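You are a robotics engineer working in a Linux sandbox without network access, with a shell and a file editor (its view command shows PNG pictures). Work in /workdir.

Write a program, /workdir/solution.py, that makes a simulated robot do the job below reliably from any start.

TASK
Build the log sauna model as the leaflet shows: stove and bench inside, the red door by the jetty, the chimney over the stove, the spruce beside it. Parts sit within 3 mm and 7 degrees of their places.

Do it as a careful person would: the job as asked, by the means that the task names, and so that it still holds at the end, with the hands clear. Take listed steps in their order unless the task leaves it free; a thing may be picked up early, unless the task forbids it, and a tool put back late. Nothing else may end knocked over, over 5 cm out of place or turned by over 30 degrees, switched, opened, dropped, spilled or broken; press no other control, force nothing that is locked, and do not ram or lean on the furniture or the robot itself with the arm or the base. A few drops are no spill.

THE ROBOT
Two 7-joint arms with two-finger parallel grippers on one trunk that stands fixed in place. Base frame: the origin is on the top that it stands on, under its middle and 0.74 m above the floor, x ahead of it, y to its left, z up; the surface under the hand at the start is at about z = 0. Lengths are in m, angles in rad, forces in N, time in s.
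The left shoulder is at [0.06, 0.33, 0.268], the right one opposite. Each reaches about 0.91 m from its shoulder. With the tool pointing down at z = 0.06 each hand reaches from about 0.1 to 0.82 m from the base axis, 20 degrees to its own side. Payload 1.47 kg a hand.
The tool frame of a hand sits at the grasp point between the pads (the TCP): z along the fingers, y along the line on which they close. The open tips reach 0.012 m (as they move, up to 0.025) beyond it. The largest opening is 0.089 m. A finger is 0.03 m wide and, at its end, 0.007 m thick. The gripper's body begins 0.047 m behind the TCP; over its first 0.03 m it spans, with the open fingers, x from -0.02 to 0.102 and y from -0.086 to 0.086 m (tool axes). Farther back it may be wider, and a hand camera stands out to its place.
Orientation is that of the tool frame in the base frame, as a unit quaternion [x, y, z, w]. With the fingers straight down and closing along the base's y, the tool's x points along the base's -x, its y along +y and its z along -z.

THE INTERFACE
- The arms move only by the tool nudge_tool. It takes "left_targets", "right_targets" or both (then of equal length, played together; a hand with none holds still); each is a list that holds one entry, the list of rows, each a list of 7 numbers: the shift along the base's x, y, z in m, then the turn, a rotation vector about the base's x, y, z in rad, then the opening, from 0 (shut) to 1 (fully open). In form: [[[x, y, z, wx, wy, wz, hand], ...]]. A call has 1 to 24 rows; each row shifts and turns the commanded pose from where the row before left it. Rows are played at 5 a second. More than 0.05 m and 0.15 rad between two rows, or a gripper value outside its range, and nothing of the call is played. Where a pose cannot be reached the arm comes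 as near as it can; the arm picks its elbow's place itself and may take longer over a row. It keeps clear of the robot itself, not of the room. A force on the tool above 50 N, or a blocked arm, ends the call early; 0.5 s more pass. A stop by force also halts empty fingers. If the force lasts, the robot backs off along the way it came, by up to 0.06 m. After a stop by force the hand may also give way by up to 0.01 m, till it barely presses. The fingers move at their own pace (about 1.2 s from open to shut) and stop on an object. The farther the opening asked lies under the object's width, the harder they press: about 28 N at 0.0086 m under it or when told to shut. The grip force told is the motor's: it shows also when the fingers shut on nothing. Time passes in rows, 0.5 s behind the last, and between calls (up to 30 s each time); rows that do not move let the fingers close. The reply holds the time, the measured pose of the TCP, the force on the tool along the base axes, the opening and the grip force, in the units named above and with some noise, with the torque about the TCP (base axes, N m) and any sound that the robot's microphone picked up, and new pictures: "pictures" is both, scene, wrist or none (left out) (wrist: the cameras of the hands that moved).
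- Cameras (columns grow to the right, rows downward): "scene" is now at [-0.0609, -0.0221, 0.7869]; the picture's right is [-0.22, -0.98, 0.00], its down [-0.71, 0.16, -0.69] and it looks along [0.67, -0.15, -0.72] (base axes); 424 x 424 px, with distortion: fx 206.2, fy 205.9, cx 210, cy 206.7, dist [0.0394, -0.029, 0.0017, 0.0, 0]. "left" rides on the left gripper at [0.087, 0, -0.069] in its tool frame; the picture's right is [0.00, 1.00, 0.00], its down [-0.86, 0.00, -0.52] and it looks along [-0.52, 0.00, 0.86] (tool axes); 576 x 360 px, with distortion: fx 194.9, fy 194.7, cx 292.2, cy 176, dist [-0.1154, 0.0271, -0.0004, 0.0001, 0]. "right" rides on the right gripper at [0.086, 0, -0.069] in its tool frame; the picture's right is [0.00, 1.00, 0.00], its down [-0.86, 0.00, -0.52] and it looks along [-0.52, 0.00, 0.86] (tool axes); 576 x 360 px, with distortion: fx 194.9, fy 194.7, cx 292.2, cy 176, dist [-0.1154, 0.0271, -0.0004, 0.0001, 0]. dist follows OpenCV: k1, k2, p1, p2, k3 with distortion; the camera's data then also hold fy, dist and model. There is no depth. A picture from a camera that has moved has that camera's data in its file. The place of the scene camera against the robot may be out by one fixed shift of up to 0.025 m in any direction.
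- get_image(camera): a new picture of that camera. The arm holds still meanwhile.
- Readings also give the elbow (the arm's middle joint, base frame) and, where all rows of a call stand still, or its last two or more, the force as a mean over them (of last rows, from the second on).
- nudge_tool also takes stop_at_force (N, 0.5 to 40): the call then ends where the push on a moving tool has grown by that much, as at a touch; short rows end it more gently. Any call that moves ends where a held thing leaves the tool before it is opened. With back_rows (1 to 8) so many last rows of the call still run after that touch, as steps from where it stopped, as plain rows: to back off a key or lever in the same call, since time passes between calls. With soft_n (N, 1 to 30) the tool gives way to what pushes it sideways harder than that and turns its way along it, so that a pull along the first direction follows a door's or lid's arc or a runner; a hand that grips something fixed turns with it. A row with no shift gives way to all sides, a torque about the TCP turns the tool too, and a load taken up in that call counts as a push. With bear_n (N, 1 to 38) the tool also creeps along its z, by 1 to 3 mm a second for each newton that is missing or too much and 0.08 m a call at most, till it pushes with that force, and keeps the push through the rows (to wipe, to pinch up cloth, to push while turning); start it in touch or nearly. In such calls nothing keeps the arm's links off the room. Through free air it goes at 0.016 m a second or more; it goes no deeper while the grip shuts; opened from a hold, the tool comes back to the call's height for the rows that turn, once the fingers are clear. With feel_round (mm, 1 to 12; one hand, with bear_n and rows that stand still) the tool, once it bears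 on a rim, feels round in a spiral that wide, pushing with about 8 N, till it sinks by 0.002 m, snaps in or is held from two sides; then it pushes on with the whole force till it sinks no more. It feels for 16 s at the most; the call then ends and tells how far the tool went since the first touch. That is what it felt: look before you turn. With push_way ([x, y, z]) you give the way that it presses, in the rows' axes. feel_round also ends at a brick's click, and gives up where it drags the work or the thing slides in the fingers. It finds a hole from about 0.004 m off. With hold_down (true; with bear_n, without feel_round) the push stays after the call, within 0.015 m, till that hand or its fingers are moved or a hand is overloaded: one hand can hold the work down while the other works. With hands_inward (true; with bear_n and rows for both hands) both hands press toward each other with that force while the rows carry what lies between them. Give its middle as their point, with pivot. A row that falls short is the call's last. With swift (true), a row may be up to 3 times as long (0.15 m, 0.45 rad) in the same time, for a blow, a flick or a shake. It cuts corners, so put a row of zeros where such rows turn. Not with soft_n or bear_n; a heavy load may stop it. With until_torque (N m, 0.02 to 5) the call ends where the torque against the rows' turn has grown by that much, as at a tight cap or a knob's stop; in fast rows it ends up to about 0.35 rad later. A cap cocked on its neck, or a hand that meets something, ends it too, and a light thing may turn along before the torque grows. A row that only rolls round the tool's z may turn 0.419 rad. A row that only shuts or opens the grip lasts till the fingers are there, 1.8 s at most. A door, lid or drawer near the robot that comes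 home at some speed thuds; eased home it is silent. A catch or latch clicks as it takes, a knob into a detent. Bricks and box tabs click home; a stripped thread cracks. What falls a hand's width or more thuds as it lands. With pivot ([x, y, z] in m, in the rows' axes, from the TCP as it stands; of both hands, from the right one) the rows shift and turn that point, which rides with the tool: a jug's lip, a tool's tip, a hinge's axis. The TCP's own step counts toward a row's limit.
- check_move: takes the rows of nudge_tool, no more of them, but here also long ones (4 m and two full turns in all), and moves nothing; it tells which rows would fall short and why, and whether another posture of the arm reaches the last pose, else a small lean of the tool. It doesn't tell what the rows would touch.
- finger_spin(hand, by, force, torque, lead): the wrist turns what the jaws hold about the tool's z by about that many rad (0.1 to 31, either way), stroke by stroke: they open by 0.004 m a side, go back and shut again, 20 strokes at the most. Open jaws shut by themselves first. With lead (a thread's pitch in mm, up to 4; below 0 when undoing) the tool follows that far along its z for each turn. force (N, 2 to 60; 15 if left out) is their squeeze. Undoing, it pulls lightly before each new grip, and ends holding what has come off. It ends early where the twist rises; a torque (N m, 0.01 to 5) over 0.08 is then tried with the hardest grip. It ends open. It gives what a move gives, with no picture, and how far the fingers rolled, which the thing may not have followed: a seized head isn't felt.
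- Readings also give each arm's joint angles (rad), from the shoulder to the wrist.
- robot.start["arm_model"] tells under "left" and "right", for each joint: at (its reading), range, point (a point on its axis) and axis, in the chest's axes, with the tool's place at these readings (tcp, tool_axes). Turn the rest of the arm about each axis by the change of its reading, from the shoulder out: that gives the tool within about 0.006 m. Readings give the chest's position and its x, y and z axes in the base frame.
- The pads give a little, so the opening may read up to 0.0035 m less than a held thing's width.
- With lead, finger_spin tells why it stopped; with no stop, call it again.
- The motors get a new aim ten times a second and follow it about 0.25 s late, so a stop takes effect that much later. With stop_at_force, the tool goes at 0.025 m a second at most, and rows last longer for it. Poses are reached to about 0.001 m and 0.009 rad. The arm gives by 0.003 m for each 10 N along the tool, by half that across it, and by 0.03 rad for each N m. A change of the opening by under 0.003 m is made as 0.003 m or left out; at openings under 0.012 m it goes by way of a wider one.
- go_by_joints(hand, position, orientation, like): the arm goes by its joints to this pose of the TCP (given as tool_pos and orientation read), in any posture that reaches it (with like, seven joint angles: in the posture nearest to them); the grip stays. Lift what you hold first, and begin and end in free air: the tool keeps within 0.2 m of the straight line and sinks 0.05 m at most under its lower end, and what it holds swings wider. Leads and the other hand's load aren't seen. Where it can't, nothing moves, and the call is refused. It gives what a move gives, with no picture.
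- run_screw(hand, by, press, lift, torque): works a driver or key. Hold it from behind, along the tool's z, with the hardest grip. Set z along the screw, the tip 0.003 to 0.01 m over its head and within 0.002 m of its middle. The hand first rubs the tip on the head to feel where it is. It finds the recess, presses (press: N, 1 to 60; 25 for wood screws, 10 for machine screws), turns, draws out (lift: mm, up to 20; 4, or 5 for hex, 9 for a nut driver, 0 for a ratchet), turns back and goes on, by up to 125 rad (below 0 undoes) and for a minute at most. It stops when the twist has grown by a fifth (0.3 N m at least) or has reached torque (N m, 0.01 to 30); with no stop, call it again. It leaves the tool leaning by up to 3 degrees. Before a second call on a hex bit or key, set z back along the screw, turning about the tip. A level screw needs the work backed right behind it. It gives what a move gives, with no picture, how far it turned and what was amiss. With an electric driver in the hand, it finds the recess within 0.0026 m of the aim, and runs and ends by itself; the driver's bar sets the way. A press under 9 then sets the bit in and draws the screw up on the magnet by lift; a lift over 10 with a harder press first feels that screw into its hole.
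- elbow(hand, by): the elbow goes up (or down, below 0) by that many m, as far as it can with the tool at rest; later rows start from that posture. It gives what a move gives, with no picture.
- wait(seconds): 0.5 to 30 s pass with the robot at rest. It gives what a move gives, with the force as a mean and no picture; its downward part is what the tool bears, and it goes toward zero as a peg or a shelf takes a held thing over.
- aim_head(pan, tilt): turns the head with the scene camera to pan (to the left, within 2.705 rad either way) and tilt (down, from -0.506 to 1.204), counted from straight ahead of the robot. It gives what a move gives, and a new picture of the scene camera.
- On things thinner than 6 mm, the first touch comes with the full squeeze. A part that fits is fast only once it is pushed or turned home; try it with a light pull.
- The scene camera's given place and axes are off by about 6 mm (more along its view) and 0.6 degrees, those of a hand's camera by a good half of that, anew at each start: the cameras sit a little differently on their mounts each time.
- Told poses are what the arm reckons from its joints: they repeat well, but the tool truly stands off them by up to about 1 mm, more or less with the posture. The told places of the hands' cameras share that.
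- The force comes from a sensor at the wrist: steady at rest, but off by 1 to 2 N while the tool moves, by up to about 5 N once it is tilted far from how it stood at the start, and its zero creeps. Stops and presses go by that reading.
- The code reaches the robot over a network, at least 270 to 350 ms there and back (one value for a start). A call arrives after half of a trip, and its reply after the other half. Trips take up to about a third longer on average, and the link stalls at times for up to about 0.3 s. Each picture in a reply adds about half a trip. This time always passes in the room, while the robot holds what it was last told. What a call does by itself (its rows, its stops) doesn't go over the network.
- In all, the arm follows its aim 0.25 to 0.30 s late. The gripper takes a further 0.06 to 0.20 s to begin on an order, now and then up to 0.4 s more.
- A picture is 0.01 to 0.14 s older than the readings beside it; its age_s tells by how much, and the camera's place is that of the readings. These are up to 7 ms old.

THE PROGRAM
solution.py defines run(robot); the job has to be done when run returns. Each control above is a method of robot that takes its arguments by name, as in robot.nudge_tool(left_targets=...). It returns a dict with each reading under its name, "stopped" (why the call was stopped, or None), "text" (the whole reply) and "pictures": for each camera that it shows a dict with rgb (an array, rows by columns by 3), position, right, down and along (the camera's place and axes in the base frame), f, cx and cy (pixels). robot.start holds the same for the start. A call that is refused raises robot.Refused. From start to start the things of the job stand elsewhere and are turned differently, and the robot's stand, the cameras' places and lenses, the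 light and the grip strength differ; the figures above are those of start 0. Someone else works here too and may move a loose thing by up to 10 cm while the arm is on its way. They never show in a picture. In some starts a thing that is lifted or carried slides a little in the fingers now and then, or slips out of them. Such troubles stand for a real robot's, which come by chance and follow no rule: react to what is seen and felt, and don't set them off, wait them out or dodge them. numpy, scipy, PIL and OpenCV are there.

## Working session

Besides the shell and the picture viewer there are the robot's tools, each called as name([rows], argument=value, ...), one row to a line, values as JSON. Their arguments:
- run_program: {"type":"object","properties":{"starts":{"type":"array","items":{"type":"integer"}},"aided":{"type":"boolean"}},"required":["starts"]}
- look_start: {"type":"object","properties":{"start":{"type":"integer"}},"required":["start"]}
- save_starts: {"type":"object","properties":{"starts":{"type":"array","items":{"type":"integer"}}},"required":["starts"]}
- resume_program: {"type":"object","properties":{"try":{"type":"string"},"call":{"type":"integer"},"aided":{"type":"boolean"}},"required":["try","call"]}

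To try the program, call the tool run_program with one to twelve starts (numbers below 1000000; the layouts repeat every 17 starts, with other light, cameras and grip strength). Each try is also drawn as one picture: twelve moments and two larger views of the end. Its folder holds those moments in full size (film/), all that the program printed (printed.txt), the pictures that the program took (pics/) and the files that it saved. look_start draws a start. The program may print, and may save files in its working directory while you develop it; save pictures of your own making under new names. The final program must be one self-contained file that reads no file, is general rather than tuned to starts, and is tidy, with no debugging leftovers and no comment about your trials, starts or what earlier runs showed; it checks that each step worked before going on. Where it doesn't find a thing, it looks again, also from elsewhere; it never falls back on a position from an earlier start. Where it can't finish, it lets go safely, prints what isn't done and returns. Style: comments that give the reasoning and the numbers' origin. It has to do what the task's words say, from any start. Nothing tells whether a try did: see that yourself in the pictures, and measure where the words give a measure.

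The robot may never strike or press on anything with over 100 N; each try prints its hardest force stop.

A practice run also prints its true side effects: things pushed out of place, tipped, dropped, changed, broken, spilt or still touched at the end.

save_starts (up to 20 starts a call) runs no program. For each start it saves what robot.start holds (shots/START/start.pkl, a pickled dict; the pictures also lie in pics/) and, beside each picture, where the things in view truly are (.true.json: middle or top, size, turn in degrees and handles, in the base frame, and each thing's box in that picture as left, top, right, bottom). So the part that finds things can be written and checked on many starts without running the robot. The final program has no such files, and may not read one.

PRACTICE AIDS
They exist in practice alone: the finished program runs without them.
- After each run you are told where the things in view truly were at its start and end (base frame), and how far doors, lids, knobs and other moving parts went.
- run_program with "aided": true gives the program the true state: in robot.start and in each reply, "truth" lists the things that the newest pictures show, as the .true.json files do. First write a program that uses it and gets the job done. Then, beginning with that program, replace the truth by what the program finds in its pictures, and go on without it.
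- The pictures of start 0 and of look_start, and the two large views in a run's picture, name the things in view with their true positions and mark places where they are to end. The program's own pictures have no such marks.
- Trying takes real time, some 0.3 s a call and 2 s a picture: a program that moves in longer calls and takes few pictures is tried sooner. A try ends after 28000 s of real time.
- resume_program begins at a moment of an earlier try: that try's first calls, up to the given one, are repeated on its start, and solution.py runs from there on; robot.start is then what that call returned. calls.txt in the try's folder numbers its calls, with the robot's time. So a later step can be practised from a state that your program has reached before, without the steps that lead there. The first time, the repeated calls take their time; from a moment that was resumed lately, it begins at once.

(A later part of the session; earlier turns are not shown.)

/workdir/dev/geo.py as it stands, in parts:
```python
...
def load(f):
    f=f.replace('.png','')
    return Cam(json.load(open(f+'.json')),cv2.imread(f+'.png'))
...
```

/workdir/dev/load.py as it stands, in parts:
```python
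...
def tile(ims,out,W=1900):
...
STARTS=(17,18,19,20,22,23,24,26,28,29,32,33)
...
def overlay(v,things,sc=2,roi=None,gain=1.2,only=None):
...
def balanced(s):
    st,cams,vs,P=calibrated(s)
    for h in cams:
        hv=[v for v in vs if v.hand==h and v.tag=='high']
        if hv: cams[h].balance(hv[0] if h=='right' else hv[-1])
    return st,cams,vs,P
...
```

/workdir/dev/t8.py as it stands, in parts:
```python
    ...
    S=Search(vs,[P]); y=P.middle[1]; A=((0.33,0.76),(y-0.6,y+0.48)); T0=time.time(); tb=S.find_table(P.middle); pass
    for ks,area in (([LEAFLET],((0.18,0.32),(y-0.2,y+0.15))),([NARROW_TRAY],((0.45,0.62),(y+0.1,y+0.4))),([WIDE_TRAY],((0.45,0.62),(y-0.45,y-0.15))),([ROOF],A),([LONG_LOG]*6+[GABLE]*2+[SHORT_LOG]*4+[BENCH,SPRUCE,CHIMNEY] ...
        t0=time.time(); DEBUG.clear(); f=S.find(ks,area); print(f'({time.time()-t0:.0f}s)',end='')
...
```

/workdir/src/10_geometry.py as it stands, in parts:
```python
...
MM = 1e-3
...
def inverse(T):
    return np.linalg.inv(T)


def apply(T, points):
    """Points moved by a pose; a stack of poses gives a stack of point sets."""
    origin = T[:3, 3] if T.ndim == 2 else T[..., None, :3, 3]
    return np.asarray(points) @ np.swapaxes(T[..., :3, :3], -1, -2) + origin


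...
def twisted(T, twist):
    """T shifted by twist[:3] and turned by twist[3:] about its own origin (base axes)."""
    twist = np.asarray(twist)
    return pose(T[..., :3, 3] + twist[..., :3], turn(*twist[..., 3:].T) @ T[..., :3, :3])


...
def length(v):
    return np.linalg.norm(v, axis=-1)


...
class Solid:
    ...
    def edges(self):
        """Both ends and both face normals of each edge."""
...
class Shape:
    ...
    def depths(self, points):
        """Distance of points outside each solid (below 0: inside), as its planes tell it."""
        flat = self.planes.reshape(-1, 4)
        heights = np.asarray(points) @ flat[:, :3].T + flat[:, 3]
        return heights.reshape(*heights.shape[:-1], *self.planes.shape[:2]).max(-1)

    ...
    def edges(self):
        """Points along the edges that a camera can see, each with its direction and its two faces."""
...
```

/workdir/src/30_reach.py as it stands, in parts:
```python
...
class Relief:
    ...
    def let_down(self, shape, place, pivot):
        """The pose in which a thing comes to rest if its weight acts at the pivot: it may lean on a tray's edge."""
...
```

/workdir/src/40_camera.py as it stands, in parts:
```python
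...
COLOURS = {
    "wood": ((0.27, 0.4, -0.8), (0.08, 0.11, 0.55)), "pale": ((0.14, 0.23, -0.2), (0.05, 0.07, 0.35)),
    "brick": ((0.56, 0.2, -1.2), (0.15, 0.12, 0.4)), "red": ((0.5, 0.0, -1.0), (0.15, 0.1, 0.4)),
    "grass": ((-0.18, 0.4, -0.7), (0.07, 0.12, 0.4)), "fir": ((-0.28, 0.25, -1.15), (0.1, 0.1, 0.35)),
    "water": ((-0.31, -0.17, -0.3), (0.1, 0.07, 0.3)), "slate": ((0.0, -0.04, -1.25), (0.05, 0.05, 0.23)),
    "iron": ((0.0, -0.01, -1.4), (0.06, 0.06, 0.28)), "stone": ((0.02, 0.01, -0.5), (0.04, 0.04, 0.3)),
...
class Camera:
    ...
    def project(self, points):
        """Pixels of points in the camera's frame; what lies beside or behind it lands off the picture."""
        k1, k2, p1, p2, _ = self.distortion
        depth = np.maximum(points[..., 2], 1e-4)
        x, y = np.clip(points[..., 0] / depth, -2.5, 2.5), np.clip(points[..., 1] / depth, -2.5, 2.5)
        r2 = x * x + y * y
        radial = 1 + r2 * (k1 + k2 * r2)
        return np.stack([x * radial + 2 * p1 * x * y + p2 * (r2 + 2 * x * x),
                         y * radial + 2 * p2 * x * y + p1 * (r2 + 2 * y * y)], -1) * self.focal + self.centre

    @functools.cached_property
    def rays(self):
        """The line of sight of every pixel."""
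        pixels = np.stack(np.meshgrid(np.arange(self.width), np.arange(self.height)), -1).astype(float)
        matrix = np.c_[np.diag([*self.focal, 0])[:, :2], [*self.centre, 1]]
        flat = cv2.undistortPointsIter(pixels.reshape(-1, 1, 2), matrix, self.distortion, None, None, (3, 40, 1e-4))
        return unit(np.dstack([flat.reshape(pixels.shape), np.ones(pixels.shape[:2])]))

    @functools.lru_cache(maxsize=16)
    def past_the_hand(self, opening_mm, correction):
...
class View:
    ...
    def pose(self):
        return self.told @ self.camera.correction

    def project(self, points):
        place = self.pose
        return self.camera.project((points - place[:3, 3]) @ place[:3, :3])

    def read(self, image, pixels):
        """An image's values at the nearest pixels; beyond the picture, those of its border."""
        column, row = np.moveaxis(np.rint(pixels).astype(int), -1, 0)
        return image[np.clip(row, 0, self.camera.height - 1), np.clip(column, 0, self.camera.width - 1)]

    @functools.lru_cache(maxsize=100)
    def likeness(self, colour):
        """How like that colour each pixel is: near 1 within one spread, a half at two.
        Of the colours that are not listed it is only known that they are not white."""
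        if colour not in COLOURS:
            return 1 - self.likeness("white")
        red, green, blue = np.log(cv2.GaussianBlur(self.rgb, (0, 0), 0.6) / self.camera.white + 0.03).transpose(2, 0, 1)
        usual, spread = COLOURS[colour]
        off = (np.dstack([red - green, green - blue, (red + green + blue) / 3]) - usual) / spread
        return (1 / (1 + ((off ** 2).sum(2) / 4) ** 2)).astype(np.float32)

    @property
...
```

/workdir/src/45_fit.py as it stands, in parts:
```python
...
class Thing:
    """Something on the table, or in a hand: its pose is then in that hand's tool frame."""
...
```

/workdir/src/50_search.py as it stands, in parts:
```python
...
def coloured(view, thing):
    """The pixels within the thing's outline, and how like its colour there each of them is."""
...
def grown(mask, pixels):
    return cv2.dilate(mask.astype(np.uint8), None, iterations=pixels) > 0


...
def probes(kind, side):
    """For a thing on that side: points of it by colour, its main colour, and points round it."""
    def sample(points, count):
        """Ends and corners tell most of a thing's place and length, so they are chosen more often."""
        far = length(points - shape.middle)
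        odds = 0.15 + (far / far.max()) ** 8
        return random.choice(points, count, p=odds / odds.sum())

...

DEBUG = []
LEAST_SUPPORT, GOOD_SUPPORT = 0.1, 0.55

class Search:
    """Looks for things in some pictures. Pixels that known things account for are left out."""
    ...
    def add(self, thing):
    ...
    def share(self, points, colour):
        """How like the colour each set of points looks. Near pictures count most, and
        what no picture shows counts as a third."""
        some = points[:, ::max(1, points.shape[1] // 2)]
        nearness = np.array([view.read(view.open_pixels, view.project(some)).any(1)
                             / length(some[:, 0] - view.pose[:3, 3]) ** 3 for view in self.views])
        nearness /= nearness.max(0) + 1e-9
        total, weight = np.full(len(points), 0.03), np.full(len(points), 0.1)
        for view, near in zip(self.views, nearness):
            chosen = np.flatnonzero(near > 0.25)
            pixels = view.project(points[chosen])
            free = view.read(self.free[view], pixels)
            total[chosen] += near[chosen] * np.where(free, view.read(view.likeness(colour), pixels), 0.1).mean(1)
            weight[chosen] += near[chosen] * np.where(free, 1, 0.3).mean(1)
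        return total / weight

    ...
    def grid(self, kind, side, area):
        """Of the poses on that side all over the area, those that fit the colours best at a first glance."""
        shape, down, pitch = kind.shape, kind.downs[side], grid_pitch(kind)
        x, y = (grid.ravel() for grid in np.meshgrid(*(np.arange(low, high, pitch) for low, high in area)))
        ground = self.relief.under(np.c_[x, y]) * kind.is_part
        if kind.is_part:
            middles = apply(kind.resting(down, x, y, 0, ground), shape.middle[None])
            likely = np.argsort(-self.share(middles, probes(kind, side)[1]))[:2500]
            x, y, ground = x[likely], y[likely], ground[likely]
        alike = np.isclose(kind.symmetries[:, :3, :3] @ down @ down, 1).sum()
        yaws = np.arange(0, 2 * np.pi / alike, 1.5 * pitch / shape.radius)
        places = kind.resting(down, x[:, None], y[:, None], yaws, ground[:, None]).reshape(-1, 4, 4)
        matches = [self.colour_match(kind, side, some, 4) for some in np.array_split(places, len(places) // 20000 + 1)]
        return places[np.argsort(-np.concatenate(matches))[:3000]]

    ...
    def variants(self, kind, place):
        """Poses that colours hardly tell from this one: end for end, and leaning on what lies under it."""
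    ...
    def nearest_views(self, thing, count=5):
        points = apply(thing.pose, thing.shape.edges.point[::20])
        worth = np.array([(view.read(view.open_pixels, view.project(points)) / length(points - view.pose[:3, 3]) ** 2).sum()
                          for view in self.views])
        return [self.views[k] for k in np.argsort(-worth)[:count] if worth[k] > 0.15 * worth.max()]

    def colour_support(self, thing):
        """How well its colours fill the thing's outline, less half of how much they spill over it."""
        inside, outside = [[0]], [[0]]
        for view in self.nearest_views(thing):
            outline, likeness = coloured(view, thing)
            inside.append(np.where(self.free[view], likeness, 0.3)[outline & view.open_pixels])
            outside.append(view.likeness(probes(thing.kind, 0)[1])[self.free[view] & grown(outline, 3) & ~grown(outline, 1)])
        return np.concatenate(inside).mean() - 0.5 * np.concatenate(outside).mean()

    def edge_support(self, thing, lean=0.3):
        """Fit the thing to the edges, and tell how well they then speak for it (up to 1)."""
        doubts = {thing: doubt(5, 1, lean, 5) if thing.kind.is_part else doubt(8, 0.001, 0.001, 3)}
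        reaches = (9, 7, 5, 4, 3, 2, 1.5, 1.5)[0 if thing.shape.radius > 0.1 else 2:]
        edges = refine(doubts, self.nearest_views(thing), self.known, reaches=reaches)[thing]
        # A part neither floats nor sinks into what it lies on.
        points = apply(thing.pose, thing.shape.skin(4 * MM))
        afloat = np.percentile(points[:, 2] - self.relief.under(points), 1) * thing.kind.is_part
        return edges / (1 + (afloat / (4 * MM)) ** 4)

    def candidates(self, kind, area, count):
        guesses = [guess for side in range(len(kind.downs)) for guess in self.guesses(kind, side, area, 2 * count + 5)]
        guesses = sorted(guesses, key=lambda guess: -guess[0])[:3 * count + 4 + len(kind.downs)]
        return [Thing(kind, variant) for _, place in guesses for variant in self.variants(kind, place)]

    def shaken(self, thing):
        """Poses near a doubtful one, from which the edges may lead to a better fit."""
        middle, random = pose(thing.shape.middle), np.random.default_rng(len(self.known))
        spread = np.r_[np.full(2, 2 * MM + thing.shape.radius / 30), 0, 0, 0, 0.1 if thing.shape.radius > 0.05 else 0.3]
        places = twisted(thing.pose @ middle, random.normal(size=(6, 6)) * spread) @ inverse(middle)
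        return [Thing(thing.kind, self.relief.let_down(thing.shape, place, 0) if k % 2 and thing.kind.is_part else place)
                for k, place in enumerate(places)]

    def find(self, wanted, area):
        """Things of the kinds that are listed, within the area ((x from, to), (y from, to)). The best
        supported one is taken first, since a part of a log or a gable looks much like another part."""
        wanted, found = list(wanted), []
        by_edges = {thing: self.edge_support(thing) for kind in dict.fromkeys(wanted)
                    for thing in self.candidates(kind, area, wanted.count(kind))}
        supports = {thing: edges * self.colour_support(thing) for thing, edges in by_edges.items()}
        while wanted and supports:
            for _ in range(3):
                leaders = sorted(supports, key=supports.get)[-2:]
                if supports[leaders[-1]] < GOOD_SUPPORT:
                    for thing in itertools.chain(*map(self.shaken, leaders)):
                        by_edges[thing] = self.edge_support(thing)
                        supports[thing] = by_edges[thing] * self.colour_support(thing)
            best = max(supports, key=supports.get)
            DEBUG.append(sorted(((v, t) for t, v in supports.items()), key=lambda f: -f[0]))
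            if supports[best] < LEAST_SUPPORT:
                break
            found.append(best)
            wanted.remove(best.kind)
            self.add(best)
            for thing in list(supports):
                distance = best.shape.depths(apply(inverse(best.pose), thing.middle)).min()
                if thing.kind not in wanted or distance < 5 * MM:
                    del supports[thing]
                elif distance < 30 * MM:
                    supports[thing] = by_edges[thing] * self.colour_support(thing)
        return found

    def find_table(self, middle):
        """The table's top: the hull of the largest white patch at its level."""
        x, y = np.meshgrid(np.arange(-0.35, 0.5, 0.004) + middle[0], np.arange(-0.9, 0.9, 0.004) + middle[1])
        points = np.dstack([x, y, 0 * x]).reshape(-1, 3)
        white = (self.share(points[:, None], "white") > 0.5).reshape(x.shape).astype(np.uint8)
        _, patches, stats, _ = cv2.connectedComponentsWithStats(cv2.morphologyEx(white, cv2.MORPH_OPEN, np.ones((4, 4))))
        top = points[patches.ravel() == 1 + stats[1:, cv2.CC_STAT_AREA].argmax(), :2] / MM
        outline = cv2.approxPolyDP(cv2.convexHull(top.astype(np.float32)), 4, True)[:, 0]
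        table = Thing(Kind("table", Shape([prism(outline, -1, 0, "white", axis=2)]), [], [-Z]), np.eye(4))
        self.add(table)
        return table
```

```bash
cd /workdir && python3 - <<'E'
p='src/40_camera.py'; s=open(p).read()
a=s.index("        k1, k2, p1, p2, _ = self.distortion"); b=s.index("    @functools.cached_property\n    def rays")
s=s[:a]+'''        k1, k2, p1, p2, _ = self.distortion.tolist()
        (fx, fy), (cx, cy) = self.focal.tolist(), self.centre.tolist()
        depth = np.maximum(points[..., 2], 1e-4)
        x, y = (points[..., 0] / depth).clip(-2.5, 2.5), (points[..., 1] / depth).clip(-2.5, 2.5)
        r2 = x * x + y * y
        scale = 1 + r2 * (k1 + k2 * r2) + 2 * p1 * y + 2 * p2 * x
        return np.stack([(x * scale + p2 * r2) * fx + cx, (y * scale + p1 * r2) * fy + cy], -1)

'''+s[b:]
s=s.replace('''        place = self.pose
        return self.camera.project((points - place[:3, 3]) @ place[:3, :3])
''','''        back = inverse(self.pose).astype(points.dtype)
        return self.camera.project(apply(back, points.reshape(-1, 3)).reshape(points.shape))
''')
s=s.replace('''        column, row = np.moveaxis(np.rint(pixels).astype(int), -1, 0)
        return image[np.clip(row, 0, self.camera.height - 1), np.clip(column, 0, self.camera.width - 1)]
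''','''        column = (pixels[..., 0] + 0.5).clip(0, self.camera.width - 1).astype(int)
        row = (pixels[..., 1] + 0.5).clip(0, self.camera.height - 1).astype(int)
        return image.ravel()[row * self.camera.width + column]
''')
s=s.replace('''    @functools.lru_cache(maxsize=100)
    def likeness''','''    @functools.lru_cache(maxsize=60)
    def likeness''')
s=s.replace('''        red, green, blue = np.log(cv2.GaussianBlur(self.rgb, (0, 0), 0.6) / self.camera.white + 0.03).transpose(2, 0, 1)
        usual, spread = COLOURS[colour]
        off = (np.dstack([red - green, green - blue, (red + green + blue) / 3]) - usual) / spread
        return (1 / (1 + ((off ** 2).sum(2) / 4) ** 2)).astype(np.float32)
''','''        red, green, blue = cv2.split(np.log(cv2.GaussianBlur(self.rgb, (0, 0), 0.6) / self.camera.white + 0.03))
        measures = red - green, green - blue, (red + green + blue) / 3
        off = sum(((measure - usual) / spread) ** 2 for measure, usual, spread in zip(measures, *COLOURS[colour]))
        return 1 / (1 + (off / 4) ** 2)
''')
open(p,'w').write(s)
p='src/50_search.py'; s=open(p).read()
s=s.replace('''        some = points[:, ::max(1, points.shape[1] // 2)]
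''','''        points = points.astype(np.float32)
        some = points[:, ::max(1, points.shape[1] // 2)]
''')
s=s.replace('''            likely = np.argsort(-self.share(middles, probes(kind, side)[1]))[:2500]
''','''            shares = self.share(middles, probes(kind, side)[1])
            likely = np.argsort(-shares)[:np.clip((shares > 0.6 * shares.max()).sum(), 100, 2000)]
''')
s=s.replace('''        guesses = [guess for side in range(len(kind.downs)) for guess in self.guesses(kind, side, area, 2 * count + 5)]
        guesses = sorted(guesses, key=lambda guess: -guess[0])[:3 * count + 4 + len(kind.downs)]
        return [Thing(kind, variant) for _, place in guesses for variant in self.variants(kind, place)]
''','''        """Things fitted to the edges from the best guesses on each side, with their support by the edges."""
        guesses = [guess for side in range(len(kind.downs)) for guess in self.guesses(kind, side, area, count + 3)]
        least = 0.5 * max(match for match, _ in guesses)
        things = [Thing(kind, variant) for match, place in guesses if match >= least
                  for variant in self.variants(kind, place)]
        return {thing: self.edge_support(thing) for thing in things}
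''')
a=s.index('        wanted, found = list(wanted), []'); b=s.index('    def find_table')
s=s[:a]+'''        found = []
        while wanted:
            # Each round sees more clearly, with more of the pictures accounted for.
            by_edges = {}
            for kind in dict.fromkeys(wanted):
                by_edges |= self.candidates(kind, area, wanted.count(kind))
            supports = {thing: edges * self.colour_support(thing) for thing, edges in by_edges.items() if edges > 0.1}
            for _ in range(3):
                if supports and max(supports.values()) < GOOD_SUPPORT:
                    for leader in sorted(supports, key=supports.get)[-2:]:
                        supports |= {thing: self.edge_support(thing) * self.colour_support(thing)
                                     for thing in self.shaken(leader)}
            if max(supports.values(), default=0) < LEAST_SUPPORT:
                break
            for rank, thing in enumerate(sorted(supports, key=supports.get, reverse=True)):
                apart = all(other.shape.depths(apply(inverse(other.pose), thing.middle)).min() > 5 * MM for other in found)
                if rank == 0 or supports[thing] > GOOD_SUPPORT and thing.kind in wanted and apart:
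                    DEBUG.append([(supports[thing], thing)])
                    found.append(thing)
                    wanted = wanted[:wanted.index(thing.kind)] + wanted[wanted.index(thing.kind) + 1:]
                    self.add(thing)
        return found

'''+s[b:]
open(p,'w').write(s)
E
export OMP_NUM_THREADS=1 OPENBLAS_NUM_THREADS=1; python3 dev/t8.py 29 17 18 19 20 22 > /tmp/o1 2>&1 & python3 dev/t8.py 24 33 23 26 28 32 > /tmp/o2 2>&1; wait; cat /tmp/o1 /tmp/o2
```

```text
-- 29 plinth [566, -456, 15] yaw -178 tilt 0
(7s)[0.41 leaflet [246, -528, 130] yaw 3 tilt 0] (2s)[0.63 narrow tray [525, -218, 4] yaw 178 tilt 0] (9s)[0.47 wide tray [537, -766, 4] yaw -180 tilt 0] (12s)
  0.39 roof [460, -888, 39] yaw -149 tilt 5 | model roof 2 y-149 t4 (21s)
  0.86 bench [629, -780, 25] yaw -54 tilt 0 | model sauna bench 2 y-54 t0 0.79 
  0.78 short log [712, -727, 6] yaw 76 tilt 90 | short log 3 y-104 t90 
  0.76 chimney [383, -275, 29] yaw 20 tilt 0 | model chimney 2 y-71 t0 0.75 0.75 
  0.75 gable [361, -598, 6] yaw 76 tilt 90 | ??? 0.74 0.73 0.70 0.69 0.67 0.65 
  0.61 spruce [388, -185, 41] yaw 27 tilt 0 | ??? 0.75 (2s)
  0.73 stove [716, -897, 11] yaw 89 tilt 90 | model stove 3 y-75 t90 
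time 54.008135080337524
-- 17 plinth [486, -161, 15] yaw 87 tilt 0
(10s)[0.41 leaflet [246, -186, 130] yaw 4 tilt 0] (8s)[0.55 narrow tray [537, 86, 4] yaw -180 tilt 0] (9s)[0.44 wide tray [532, -467, 4] yaw -178 tilt 0] (10s)
  0.53 roof [390, -571, 35] yaw 88 tilt 4 | model roof 1 y88 t4 (25s)
  0.84 bench [620, -490, 25] yaw 103 tilt 0 | model sauna bench 1 y103 t0 0.76 0.75 0.75 0.74 0.74 0.69 0.69 0.68 0.61 
  0.59 chimney [390, 21, 29] yaw 87 tilt 2 | ??? 
  0.59 spruce [370, 256, 12] yaw 4 tilt 102 | ??? 0.58 0.79 0.67 (3s)
  0.63 stove [670, -541, 26] yaw 2 tilt 0 | model stove 2 y-178 t0 
time 66.13030219078064
-- 18 plinth [566, -456, 15] yaw -19 tilt 0
(6s)[0.38 leaflet [243, -531, 130] yaw 2 tilt 0] (2s)[0.63 narrow tray [534, -212, 4] yaw -0 tilt 0] (9s)[0.43 wide tray [534, -765, 4] yaw -180 tilt 0] (4s)
  0.57 roof [474, -922, 34] yaw 166 tilt 4 | model roof 2 y166 t4 (37s)0.83 
  0.79 bench [695, -839, 21] yaw 65 tilt 15 | model sauna bench 2 y65 t15 0.79 0.77 0.77 0.77 0.75 
  0.75 chimney [403, -259, 30] yaw 1 tilt 0 | model chimney 2 y90 t0 0.74 0.71 0.70 0.67 0.66 0.65 
  0.50 spruce [306, -194, 12] yaw -16 tilt 103 | ??? (3s)
  0.62 stove [603, -908, 26] yaw -0 tilt 0 | ??? 
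time 61.06559705734253
-- 19 plinth [591, -444, 15] yaw -15 tilt 0
(7s)[0.37 leaflet [265, -525, 130] yaw -2 tilt 0] (2s)[0.59 narrow tray [538, -213, 4] yaw 180 tilt 0] (9s)[0.47 wide tray [537, -766, 4] yaw -180 tilt 0] (3s)
  0.57 roof [472, -867, 39] yaw -41 tilt 0 | ??? (25s)
  0.82 bench [624, -782, 25] yaw 100 tilt 0 | model sauna bench 2 y100 t0 0.79 0.79 0.74 0.73 0.72 0.72 
  0.71 chimney [406, -259, 29] yaw 2 tilt 0 | model chimney 2 y90 t0 0.68 0.67 0.63 
  0.56 spruce [396, -161, 41] yaw 54 tilt 0 | ??? 0.74 0.71 0.60 (4s)
  0.40 stove [720, -873, 11] yaw 2 tilt 90 | model stove 2 y13 t90 
time 50.031795263290405
-- 20 plinth [536, -151, 15] yaw 4 tilt 0
(10s)[0.42 leaflet [254, -184, 130] yaw 1 tilt 0] (2s)[0.57 narrow tray [521, 79, 4] yaw 4 tilt 0] (9s)[0.47 wide tray [539, -467, 4] yaw -179 tilt 0] (7s)
  0.55 roof [432, -610, 34] yaw -175 tilt 4 | model roof 1 y-175 t4 (30s)
  0.83 bench [644, -525, 25] yaw 90 tilt 0 | model sauna bench 0 y91 t0 0.75 
  0.71 chimney [406, -8, 29] yaw 1 tilt 0 | ??? 0.71 0.70 0.70 0.68 0.67 0.65 0.62 0.59 0.59 
  0.56 spruce [370, 109, 42] yaw 35 tilt 0 | ??? 0.73 0.64 (5s)
  0.38 stove [727, -577, 11] yaw 25 tilt 90 | model stove 4 y-168 t90 
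time 63.74278211593628
-- 22 plinth [549, -100, 15] yaw 89 tilt 0
(10s)[0.46 leaflet [250, -133, 130] yaw 3 tilt 0] (2s)[0.57 narrow tray [523, 135, 4] yaw 2 tilt 0] (9s)[0.39 wide tray [535, -418, 4] yaw -180 tilt 0] (11s)
  0.42 roof [466, -521, 39] yaw 28 tilt 0 | model roof 2 y28 t0 (69s)0.76 
  0.74 bench [660, -491, 25] yaw 160 tilt 0 | model sauna bench 2 y160 t0 0.73 0.72 0.70 0.67 0.65 0.64 0.64 0.60 0.56 0.69 0.59 
  0.21 chimney [352, 109, 19] yaw -99 tilt 180 | ??? (5s)
  0.16 stove [646, -552, 19] yaw -110 tilt 90 | model stove 12 y90 t0 
time 106.4980857372284
-- 24 plinth [471, 130, 15] yaw 90 tilt 0
(11s)[0.29 leaflet [245, 93, 130] yaw 5 tilt 0] (8s)[0.50 narrow tray [527, 372, 4] yaw -0 tilt 0] (9s)[0.41 wide tray [537, -166, 4] yaw -180 tilt 0] (7s)
  0.55 roof [432, -307, 34] yaw 170 tilt 4 | model roof 2 y170 t4 (66s)0.82 0.72 0.70 0.69 
  0.67 bench [700, -271, 20] yaw -70 tilt 14 | model sauna bench 1 y-70 t13 
  0.66 long log [683, 400, 17] yaw 65 tilt 8 | door log 1 y-115 t13 0.66 0.66 
  0.65 chimney [393, 286, 29] yaw -35 tilt 0 | ??? 0.61 0.60 
  0.67 short log [697, -23, 16] yaw 53 tilt 6 | short log 1 y-127 t10 0.56 0.55 
  0.54 spruce [384, 486, 32] yaw 13 tilt 0 | ??? (5s)
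  0.54 stove [689, -344, 18] yaw 49 tilt 0 | model stove 1 y-41 t0 
time 107.40107798576355
-- 33 plinth [539, -453, 15] yaw 96 tilt 0
(7s)[0.36 leaflet [257, -492, 130] yaw -1 tilt 0] (2s)[0.56 narrow tray [532, -212, 4] yaw -0 tilt 0] (9s)[0.37 wide tray [534, -766, 4] yaw -180 tilt 0] (10s)
  0.52 roof [391, -867, 34] yaw 161 tilt 4 | model roof 2 y160 t4 (61s)
  0.82 bench [616, -770, 24] yaw 66 tilt 0 | model sauna bench 2 y67 t0 0.77 0.72 0.72 0.71 0.71 0.68 0.67 
  0.67 chimney [404, -258, 29] yaw 90 tilt 0 | model chimney 2 y90 t0 0.63 0.60 
  0.73 short log [694, -715, 16] yaw 119 tilt 6 | short log 2 y-61 t11 
  0.50 spruce [405, -174, 41] yaw 75 tilt 0 | model spruce 3 y90 t0 0.56 
  0.29 gable [371, -689, 22] yaw -93 tilt 0 | ??? (2s)
  0.63 stove [709, -885, 17] yaw 86 tilt 0 | ??? 
time 90.97711515426636
-- 23 plinth [458, -361, 15] yaw -91 tilt 0
(7s)[0.38 leaflet [243, -402, 130] yaw 1 tilt 0] (1s)[0.64 narrow tray [532, -119, 4] yaw 3 tilt 0] (9s)[0.41 wide tray [533, -664, 4] yaw -180 tilt 0] (4s)
  0.59 roof [447, -780, 36] yaw 93 tilt 1 | model roof 3 y93 t1 (23s)
  0.86 bench [604, -779, 24] yaw 87 tilt 0 | model sauna bench 3 y87 t0 0.81 0.79 0.78 0.77 
  0.74 chimney [404, -172, 30] yaw 3 tilt 0 | ??? 0.73 0.71 0.71 0.69 0.66 0.60 
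  0.60 spruce [386, 42, 13] yaw -27 tilt 101 | ??? 0.76 0.73 (3s)
  0.62 stove [666, -811, 25] yaw 66 tilt 0 | model stove 4 y-113 t0 
time 47.79629826545715
-- 26 plinth [578, -156, 15] yaw 27 tilt 0
(7s)[0.49 leaflet [241, -204, 130] yaw -1 tilt 0] (1s)[0.59 narrow tray [534, 87, 4] yaw 180 tilt 0] (9s)[0.24 wide tray [534, -465, 4] yaw 0 tilt 0] (9s)
  0.12 roof [609, 61, 38] yaw -99 tilt 1 | ??? (71s)
  0.75 short log [709, -379, 7] yaw 88 tilt 90 | short log 1 y-92 t90 0.74 0.71 
  0.71 bench [657, -520, 25] yaw 57 tilt 0 | model sauna bench 1 y58 t0 0.69 0.69 0.65 0.63 
  0.56 spruce [395, 143, 42] yaw 17 tilt 0 | ??? 
  0.48 long log [538, 80, 26] yaw 90 tilt 26 | long log 9 y90 t0 0.64 
  0.35 long log [670, 82, 32] yaw 90 tilt 26 | door log 13 y90 t0 
  0.39 chimney [353, 10, 9] yaw 17 tilt 89 | ??? 
  0.13 long log [626, 57, 71] yaw 92 tilt 65 | ??? 
  0.12 long log [587, 59, 66] yaw 90 tilt 115 | ??? (4s)
  0.13 stove [470, 135, 19] yaw -29 tilt 90 | ??? 
time 101.73273944854736
-- 28 plinth [594, -145, 15] yaw 172 tilt 0
(7s)[0.48 leaflet [243, -168, 130] yaw 2 tilt 0] (1s)[0.63 narrow tray [536, 88, 4] yaw 180 tilt 0] (8s)[0.43 wide tray [536, -465, 4] yaw -180 tilt 0] (4s)
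  0.62 roof [503, -612, 38] yaw -109 tilt 0 | model roof 1 y-109 t0 (28s)
  0.78 bench [666, -475, 25] yaw -148 tilt 0 | model sauna bench 1 y-148 t0 
  0.77 short log [626, 66, 18] yaw 90 tilt 0 | long log 19 y90 t0 0.76 0.76 0.74 0.74 0.73 
  0.73 chimney [405, 41, 29] yaw 0 tilt 0 | ??? 0.73 0.67 
  0.62 spruce [412, 258, 11] yaw -86 tilt 101 | ??? 0.58 0.76 
  0.66 long log [730, 78, 10] yaw 103 tilt 0 | door log 1 y103 t180 
  0.36 long log [515, -355, 18] yaw 91 tilt 0 | ??? (2s)
  0.65 stove [674, -564, 26] yaw 67 tilt 0 | model stove 1 y-24 t0 
time 50.498483657836914
-- 32 plinth [484, -458, 15] yaw 90 tilt 0
(8s)[0.32 leaflet [252, -520, 130] yaw -0 tilt 0] (2s)[0.60 narrow tray [536, -213, 4] yaw 180 tilt 0] (9s)[0.47 wide tray [535, -765, 4] yaw -180 tilt 0] (12s)
  0.45 roof [403, -868, 37] yaw 33 tilt 5 | model roof 1 y33 t5 (42s)0.83 
  0.83 bench [728, -802, 11] yaw 173 tilt 135 | model sauna bench 1 y173 t133 0.78 0.76 0.75 0.75 0.74 0.73 0.72 0.71 0.67 
  0.67 long log [688, -236, 18] yaw 112 tilt 12 | door log 2 y-67 t14 
  0.59 chimney [404, -259, 29] yaw 83 tilt 0 | ??? 0.66 
  0.54 spruce [388, -186, 41] yaw 11 tilt 0 | ??? (5s)
  0.18 stove [603, -873, 20] yaw -42 tilt 90 | model stove 10 y-151 t0 
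time 77.5376091003418
```

```bash
cd /workdir
cat > dev/t9.py <<'E'
exec(open('/workdir/dev/load.py').read())
ims=[]
for s,ix in ((26,(1,2,3)),(22,(1,2,4)),(32,(0,1,2))):
    st,cams,vs,P=balanced(s); print(cams['right'].white)
    V=[v for v in vs if v.tag=='survey' and v.hand=='right']; V=[V[i] for i in ix]
    for v in V: ims.append(overlay(v,[],1)[:300])
    for v in V: ims.append((np.dstack([v.likeness('slate'),v.likeness('iron'),v.likeness('wood')])*255).astype('u1')[:300])
tile(ims,'v/a.png')
E
python3 dev/t9.py
```

```text
[168. 172. 165.]
[134. 139. 138.]
[187. 184. 182.]
```

View /workdir/v/a.png

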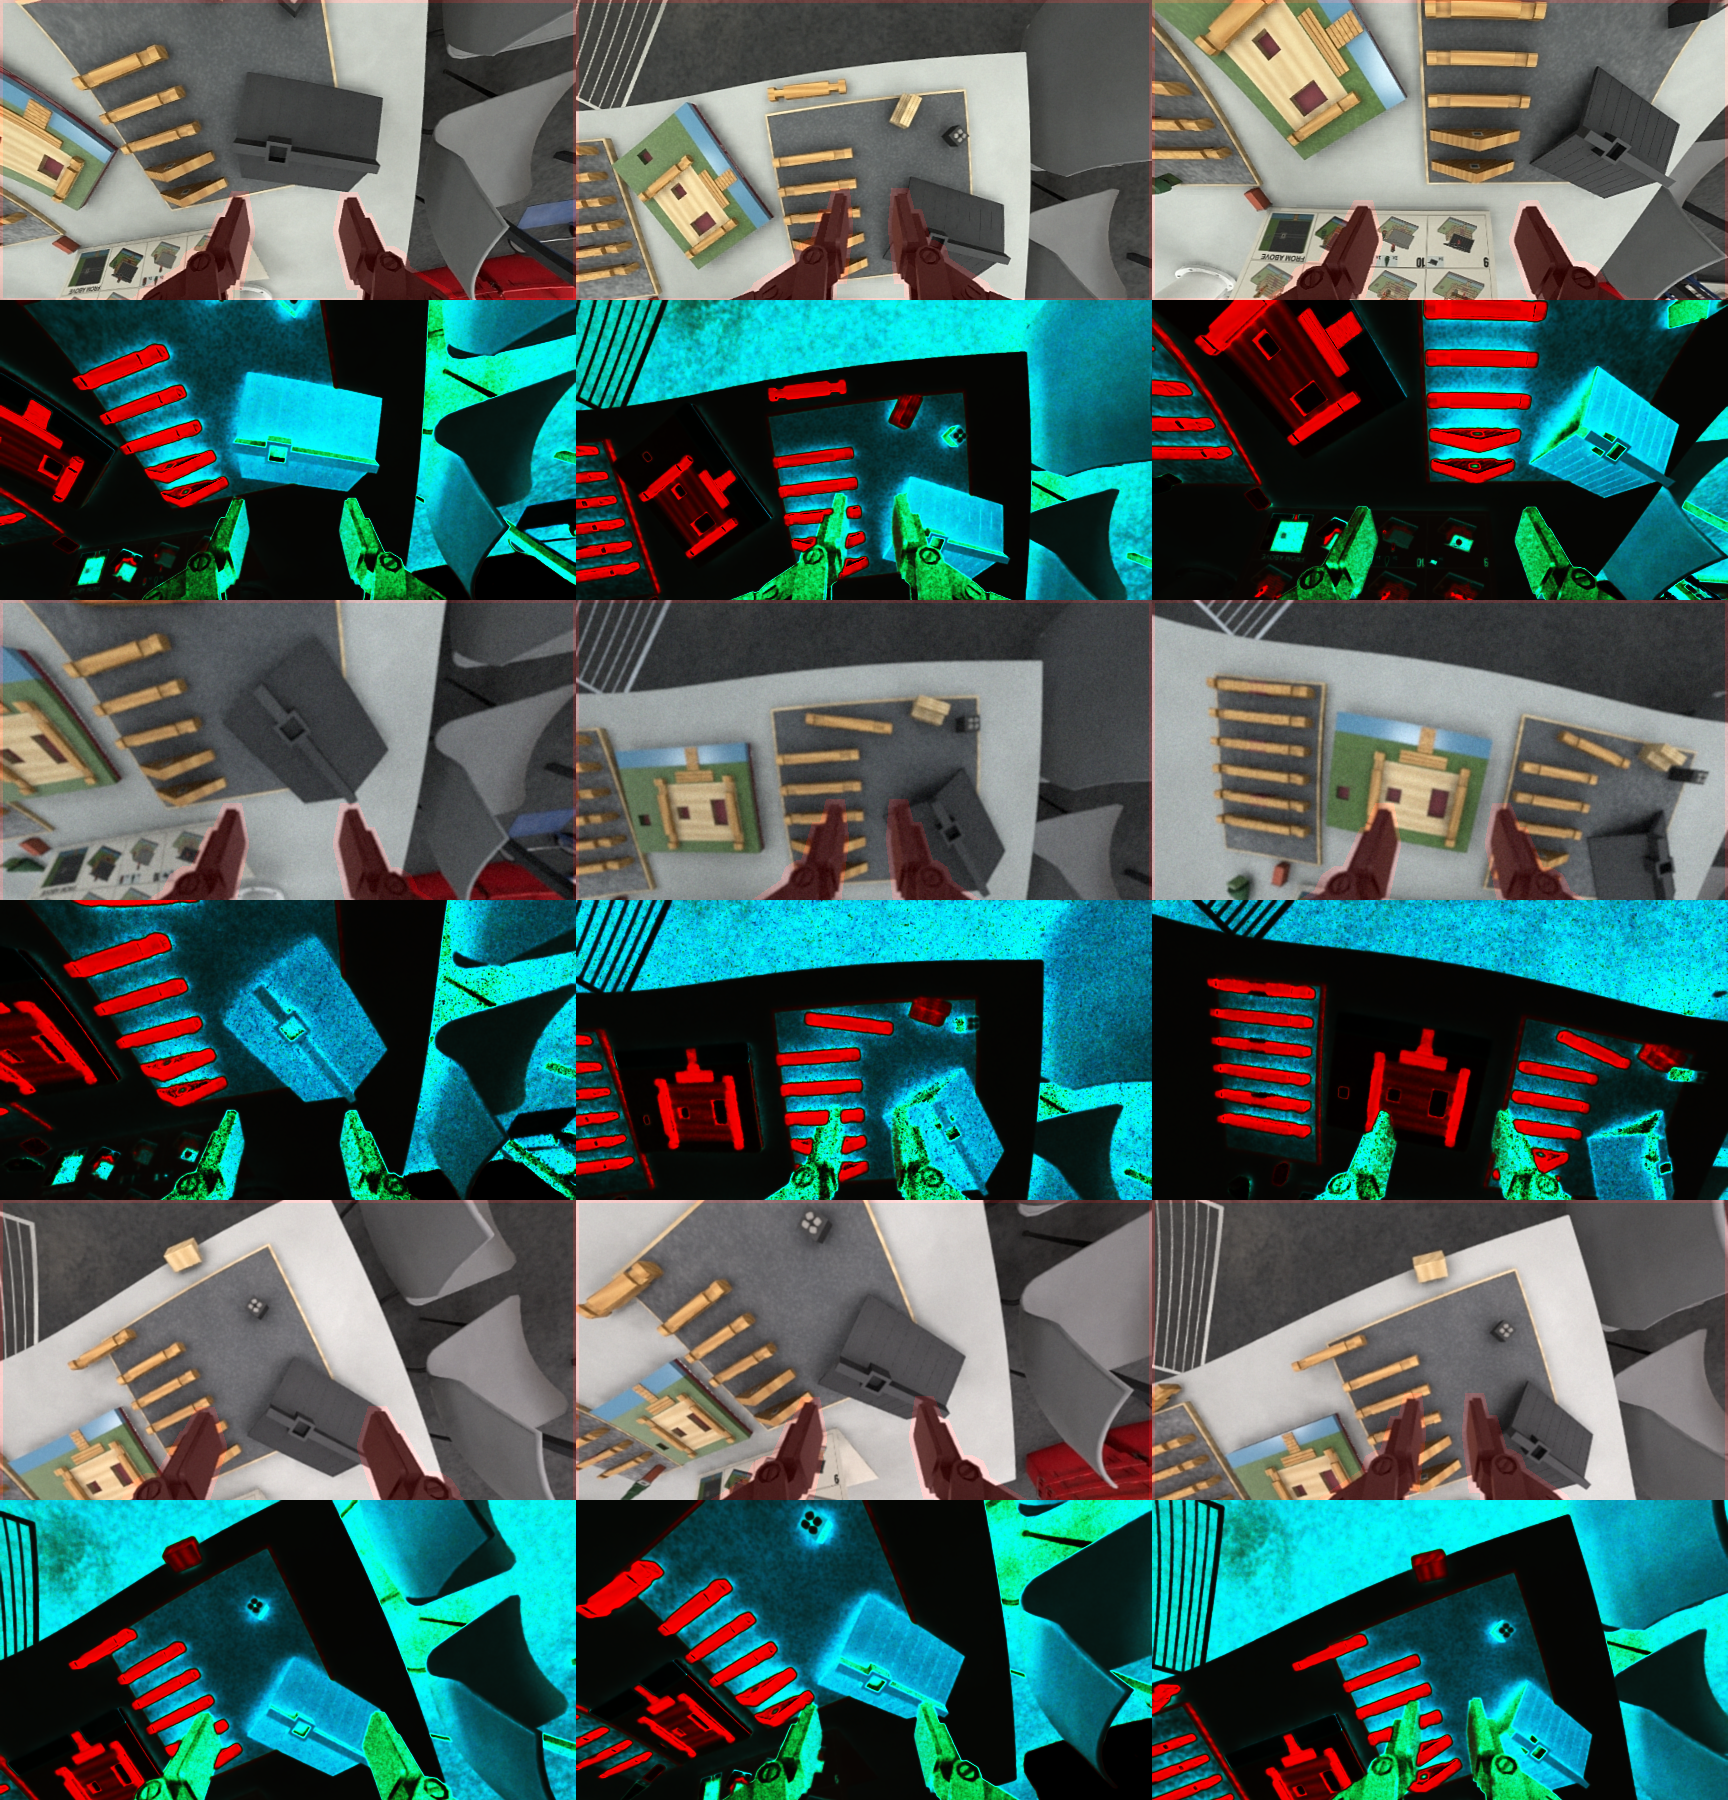

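```bash
cd /workdir && python3 - <<'E'
exec(open('/workdir/dev/load.py').read())
st,cams,vs,P=balanced(26); tb=Search(vs,[P]).find_table(P.middle); print(np.round(tb.shape.corners[tb.shape.corners[:,2]==0,:2],2).tolist())
p='src/50_search.py'; s=open(p).read()
s=s.replace('''the hull of the largest white patch at its level''','''the hull of the large white patches at its level''')
s=s.replace('''        top = points[patches.ravel() == 1 + stats[1:, cv2.CC_STAT_AREA].argmax(), :2] / MM
''','''        top = points[((patches > 0) & (stats[patches, cv2.CC_STAT_AREA] > 400)).ravel(), :2] / MM
''')
a=s.index('        inside, outside = [[0]], [[0]]'); b=s.index('    def edge_support')
s=s[:a]+'''        sums = np.zeros((2, 2))
        for view in self.nearest_views(thing):
            (outline, likeness), free = coloured(view, thing), self.free[view]
            zones = ((outline & view.open_pixels, np.where(free, likeness, 0.3)),
                     (free & grown(outline, 3) & ~grown(outline, 1), view.likeness(probes(thing.kind, 0)[1])))
            for k, (zone, values) in enumerate(zones):
                weights = ends_first(length(np.argwhere(zone)[:, ::-1] - view.project(thing.middle)))
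                sums[k] += weights @ values[zone], weights.sum()
        inside, outside = sums[:, 0] / (sums[:, 1] + 1e-9)
        return inside - 0.6 * outside

'''+s[b:]
s=s.replace("less half of how much they spill over it","less a part of how much they spill over it")
s=s.replace('''        """Ends and corners tell most of a thing's place and length, so they are chosen more often."""
        far = length(points - shape.middle)
        odds = 0.15 + (far / far.max()) ** 8
''','''        odds = ends_first(length(points - shape.middle))
''')
s=s.replace('''@functools.cache
def probes''','''def ends_first(distances):
    """Weights by the distance from a thing's middle: ends and corners tell most of its place and length."""
    return 0.15 + (distances / distances.max(initial=1e-9)) ** 8


@functools.cache
def probes''')
a=s.index('            # Each round sees more clearly'); b=s.index("            if max(supports.values(), default=0) < LEAST_SUPPORT")
s=s[:a]+'''            # Each round sees more clearly, with more of the pictures accounted for.
            supports = {}
            for kind in dict.fromkeys(wanted):
                supports |= self.candidates(kind, area, wanted.count(kind))
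            for attempt in range(3):
                if max(supports.values()) < GOOD_SUPPORT:
                    for leader in sorted(supports, key=supports.get)[-2:]:
                        supports |= self.shaken(leader, attempt)
                        if attempt == 0 and leader.shape.radius < 0.05:
                            supports |= self.candidates(leader.kind, around(leader.middle, 12 * MM), 2)
'''+s[b:]
s=s.replace("max(supports.values(), default=0) < LEAST","max(supports.values()) < LEAST")
s=s.replace('''with their support by the edges."""''','''with their support."""''')
s=s.replace("least = 0.5 * max(match for match, _ in guesses)","least = max(match for match, _ in guesses) - 0.35")
s=s.replace("return {thing: self.edge_support(thing) for thing in things}","return {thing: self.support(thing) for thing in things}")
a=s.index('    def shaken'); b=s.index('    def find(self')
s=s[:a]+'''    def shaken(self, thing, seed):
        """The same from poses near a doubtful one, from which the edges may lead to a better fit."""
        middle, random = pose(thing.shape.middle), np.random.default_rng(seed)
        spread = np.r_[np.full(2, 2 * MM + thing.shape.radius / 30), 0, 0, 0, 0.1 if thing.shape.radius > 0.05 else 0.3]
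        places = twisted(thing.pose @ middle, random.normal(size=(4, 6)) * spread) @ inverse(middle)
        if thing.kind.is_part:
            places[::2] = [self.relief.let_down(thing.shape, place, 0) for place in places[::2]]
        return {other: self.support(other) for other in (Thing(thing.kind, place) for place in places)}

'''+s[b:]
s=s.replace('''    def edge_support(self, thing, lean=0.3):
        """Fit the thing to the edges, and tell how well they then speak for it (up to 1)."""''','''    def support(self, thing, lean=0.3):
        """Fit the thing to the edges, and tell how well edges and colours then speak for it (up to 1)."""''')
s=s.replace("        return edges / (1 + (afloat / (4 * MM)) ** 4)","        edges /= 1 + (afloat / (4 * MM)) ** 4\n        return edges * self.colour_support(thing) if edges > 0.15 else 0.0")
s=s.replace('''DEBUG = []
''','''def around(point, reach):
    return (point[0] - reach, point[0] + reach), (point[1] - reach, point[1] + reach)


DEBUG = []
''')
s=s.replace("if supports[thing] > GOOD","if supports[thing] > GOOD")
s=s.replace("if max(supports.values()) < GOOD_SUPPORT:","if max(supports.values()) < supports_needed(wanted):") if False else s
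open(p,'w').write(s)
E
sed -i 's/(\[LONG_LOG\]\*6+\[GABLE\]\*2+\[SHORT_LOG\]\*4+\[BENCH,SPRUCE,CHIMNEY\],A)/([LONG_LOG]*6,A),([GABLE]*2+[SHORT_LOG]*4,A),([BENCH],A),([SPRUCE],A),([CHIMNEY],A)/' dev/t8.py
export OMP_NUM_THREADS=1 OPENBLAS_NUM_THREADS=1; python3 dev/t8.py 26 22 17 > /tmp/o1 2>&1 & python3 dev/t8.py 28 32 33 > /tmp/o2 2>&1; wait; cat /tmp/o1 /tmp/o2
```

```text
[[0.74, -0.18], [0.74, 0.27], [0.66, 0.4], [0.44, 0.51], [0.23, 0.6], [0.23, 0.05], [0.27, 0.01], [0.73, -0.18]]
-- 26 plinth [578, -156, 15] yaw 27 tilt 0
(6s)[0.41 leaflet [242, -205, 130] yaw -0 tilt 0] (2s)[0.56 narrow tray [534, 87, 4] yaw 180 tilt 0] (7s)[0.48 wide tray [535, -465, 4] yaw 0 tilt 0] (4s)
  0.59 roof [456, -570, 39] yaw 66 tilt 0 | model roof 1 y66 t0 (9s)0.70 0.68 0.64 
  0.57 long log [625, 95, 19] yaw 90 tilt 0 | long log 10 y90 t0 0.56 0.53 (9s)0.74 0.73 
  0.72 short log [709, -379, 7] yaw 88 tilt 90 | short log 1 y-92 t90 0.69 0.63 0.66 (5s)
  0.77 bench [657, -520, 25] yaw 58 tilt 0 | model sauna bench 1 y58 t0 (29s)
  0.53 spruce [395, 143, 42] yaw 21 tilt 1 | ??? (5s)
  0.57 chimney [349, 9, 9] yaw -168 tilt 88 | ??? (6s)
  0.24 stove [613, -599, 19] yaw -123 tilt 90 | model stove 11 y-52 t0 
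time 82.8816328048706
-- 22 plinth [549, -100, 15] yaw 89 tilt 0
(8s)[0.47 leaflet [250, -133, 130] yaw 3 tilt 0] (6s)[0.54 narrow tray [523, 135, 4] yaw 2 tilt 0] (7s)[0.39 wide tray [535, -417, 4] yaw -180 tilt 0] (10s)
  0.38 roof [466, -521, 39] yaw 28 tilt 0 | model roof 2 y28 t0 (4s)0.73 0.66 0.64 0.64 0.60 0.56 (11s)0.70 0.69 0.69 0.67 0.63 0.62 (6s)
  0.72 bench [660, -491, 25] yaw 160 tilt 0 | model sauna bench 2 y160 t0 (32s)(7s)
  0.18 chimney [351, 109, 18] yaw -100 tilt 180 | ??? (6s)
  0.13 stove [756, 345, 11] yaw 105 tilt 90 | ??? 
time 99.19203925132751
-- 17 plinth [486, -161, 15] yaw 87 tilt 0
(8s)[0.44 leaflet [246, -186, 130] yaw 4 tilt 0] (6s)[0.54 narrow tray [537, 86, 4] yaw -180 tilt 0] (7s)[0.45 wide tray [532, -467, 4] yaw -179 tilt 0] (9s)
  0.52 roof [390, -571, 35] yaw 88 tilt 4 | model roof 1 y88 t4 (4s)0.73 0.72 0.68 0.66 0.61 0.57 (11s)0.78 0.72 0.72 0.72 0.66 0.67 (5s)
  0.83 bench [620, -490, 25] yaw 103 tilt 0 | model sauna bench 1 y103 t0 (3s)
  0.55 spruce [371, 256, 12] yaw 4 tilt 101 | ??? (3s)
  0.60 chimney [390, 21, 29] yaw 87 tilt 0 | ??? (6s)
  0.58 stove [670, -541, 26] yaw 3 tilt 0 | model stove 2 y-178 t0 
time 63.25577759742737
-- 28 plinth [594, -145, 15] yaw 172 tilt 0
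(6s)[0.48 leaflet [243, -169, 130] yaw 2 tilt 0] (2s)[0.62 narrow tray [536, 88, 4] yaw 180 tilt 0] (7s)[0.46 wide tray [536, -466, 4] yaw -180 tilt 0] (5s)
  0.59 roof [503, -612, 38] yaw -109 tilt 0 | model roof 1 y-109 t0 (7s)0.71 0.71 0.68 
  0.57 long log [626, 98, 18] yaw 90 tilt 0 | long log 13 y90 t0 0.57 
  0.49 long log [731, 79, 9] yaw 103 tilt 90 | door log 1 y103 t180 (9s)0.75 0.73 0.71 0.69 0.66 0.74 (6s)
  0.76 bench [666, -475, 25] yaw -148 tilt 0 | model sauna bench 1 y-148 t0 (3s)
  0.58 spruce [412, 258, 11] yaw -86 tilt 101 | ??? (2s)
  0.72 chimney [405, 41, 29] yaw 0 tilt 0 | ??? (2s)
  0.59 stove [674, -564, 26] yaw 67 tilt 0 | model stove 1 y-24 t0 
time 48.708967208862305
-- 32 plinth [484, -458, 15] yaw 90 tilt 0
(6s)[0.33 leaflet [246, -513, 130] yaw 1 tilt 0] (2s)[0.57 narrow tray [536, -213, 4] yaw 180 tilt 0] (7s)[0.46 wide tray [535, -764, 4] yaw -180 tilt 0] (10s)
  0.39 roof [403, -868, 37] yaw 33 tilt 5 | model roof 1 y33 t5 (4s)0.81 0.73 0.72 0.70 0.67 
  0.67 long log [688, -236, 18] yaw 112 tilt 12 | door log 2 y-67 t14 (12s)0.76 0.74 0.73 0.71 0.68 0.66 (4s)
  0.82 bench [728, -802, 11] yaw 173 tilt 135 | model sauna bench 1 y173 t133 (26s)
  0.46 spruce [388, -186, 41] yaw 101 tilt 0 | ??? (2s)
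  0.57 chimney [404, -259, 29] yaw 83 tilt 0 | ??? (7s)
  0.18 stove [606, -863, 21] yaw 29 tilt 90 | model stove 8 y-151 t0 
time 81.0809588432312
-- 33 plinth [539, -453, 15] yaw 96 tilt 0
(6s)[0.33 leaflet [258, -492, 130] yaw -1 tilt 0] (3s)[0.58 narrow tray [536, -212, 4] yaw -0 tilt 0] (7s)[0.39 wide tray [535, -766, 4] yaw -180 tilt 0] (10s)
  0.50 roof [391, -867, 34] yaw 161 tilt 4 | model roof 2 y160 t4 (8s)0.75 0.69 0.66 0.60 0.60 
  0.47 long log [606, -695, 18] yaw 90 tilt 0 | short log 19 y90 t0 (23s)0.71 
  0.70 short log [694, -715, 16] yaw 119 tilt 6 | short log 2 y-61 t11 0.69 0.66 
  0.47 short log [670, -234, 18] yaw 90 tilt 1 | door log 19 y90 t0 
  0.29 gable [372, -688, 22] yaw -91 tilt 0 | ??? (37s)
  0.21 bench [618, -772, 35] yaw -25 tilt 89 | model sauna bench 10 y67 t0 (19s)
  0.42 spruce [405, -174, 41] yaw 1 tilt 0 | model spruce 3 y90 t0 (2s)
  0.67 chimney [404, -258, 29] yaw 90 tilt 0 | model chimney 2 y90 t0 (5s)
  0.53 stove [709, -885, 17] yaw 86 tilt 0 | ??? 
time 120.21702122688293
```

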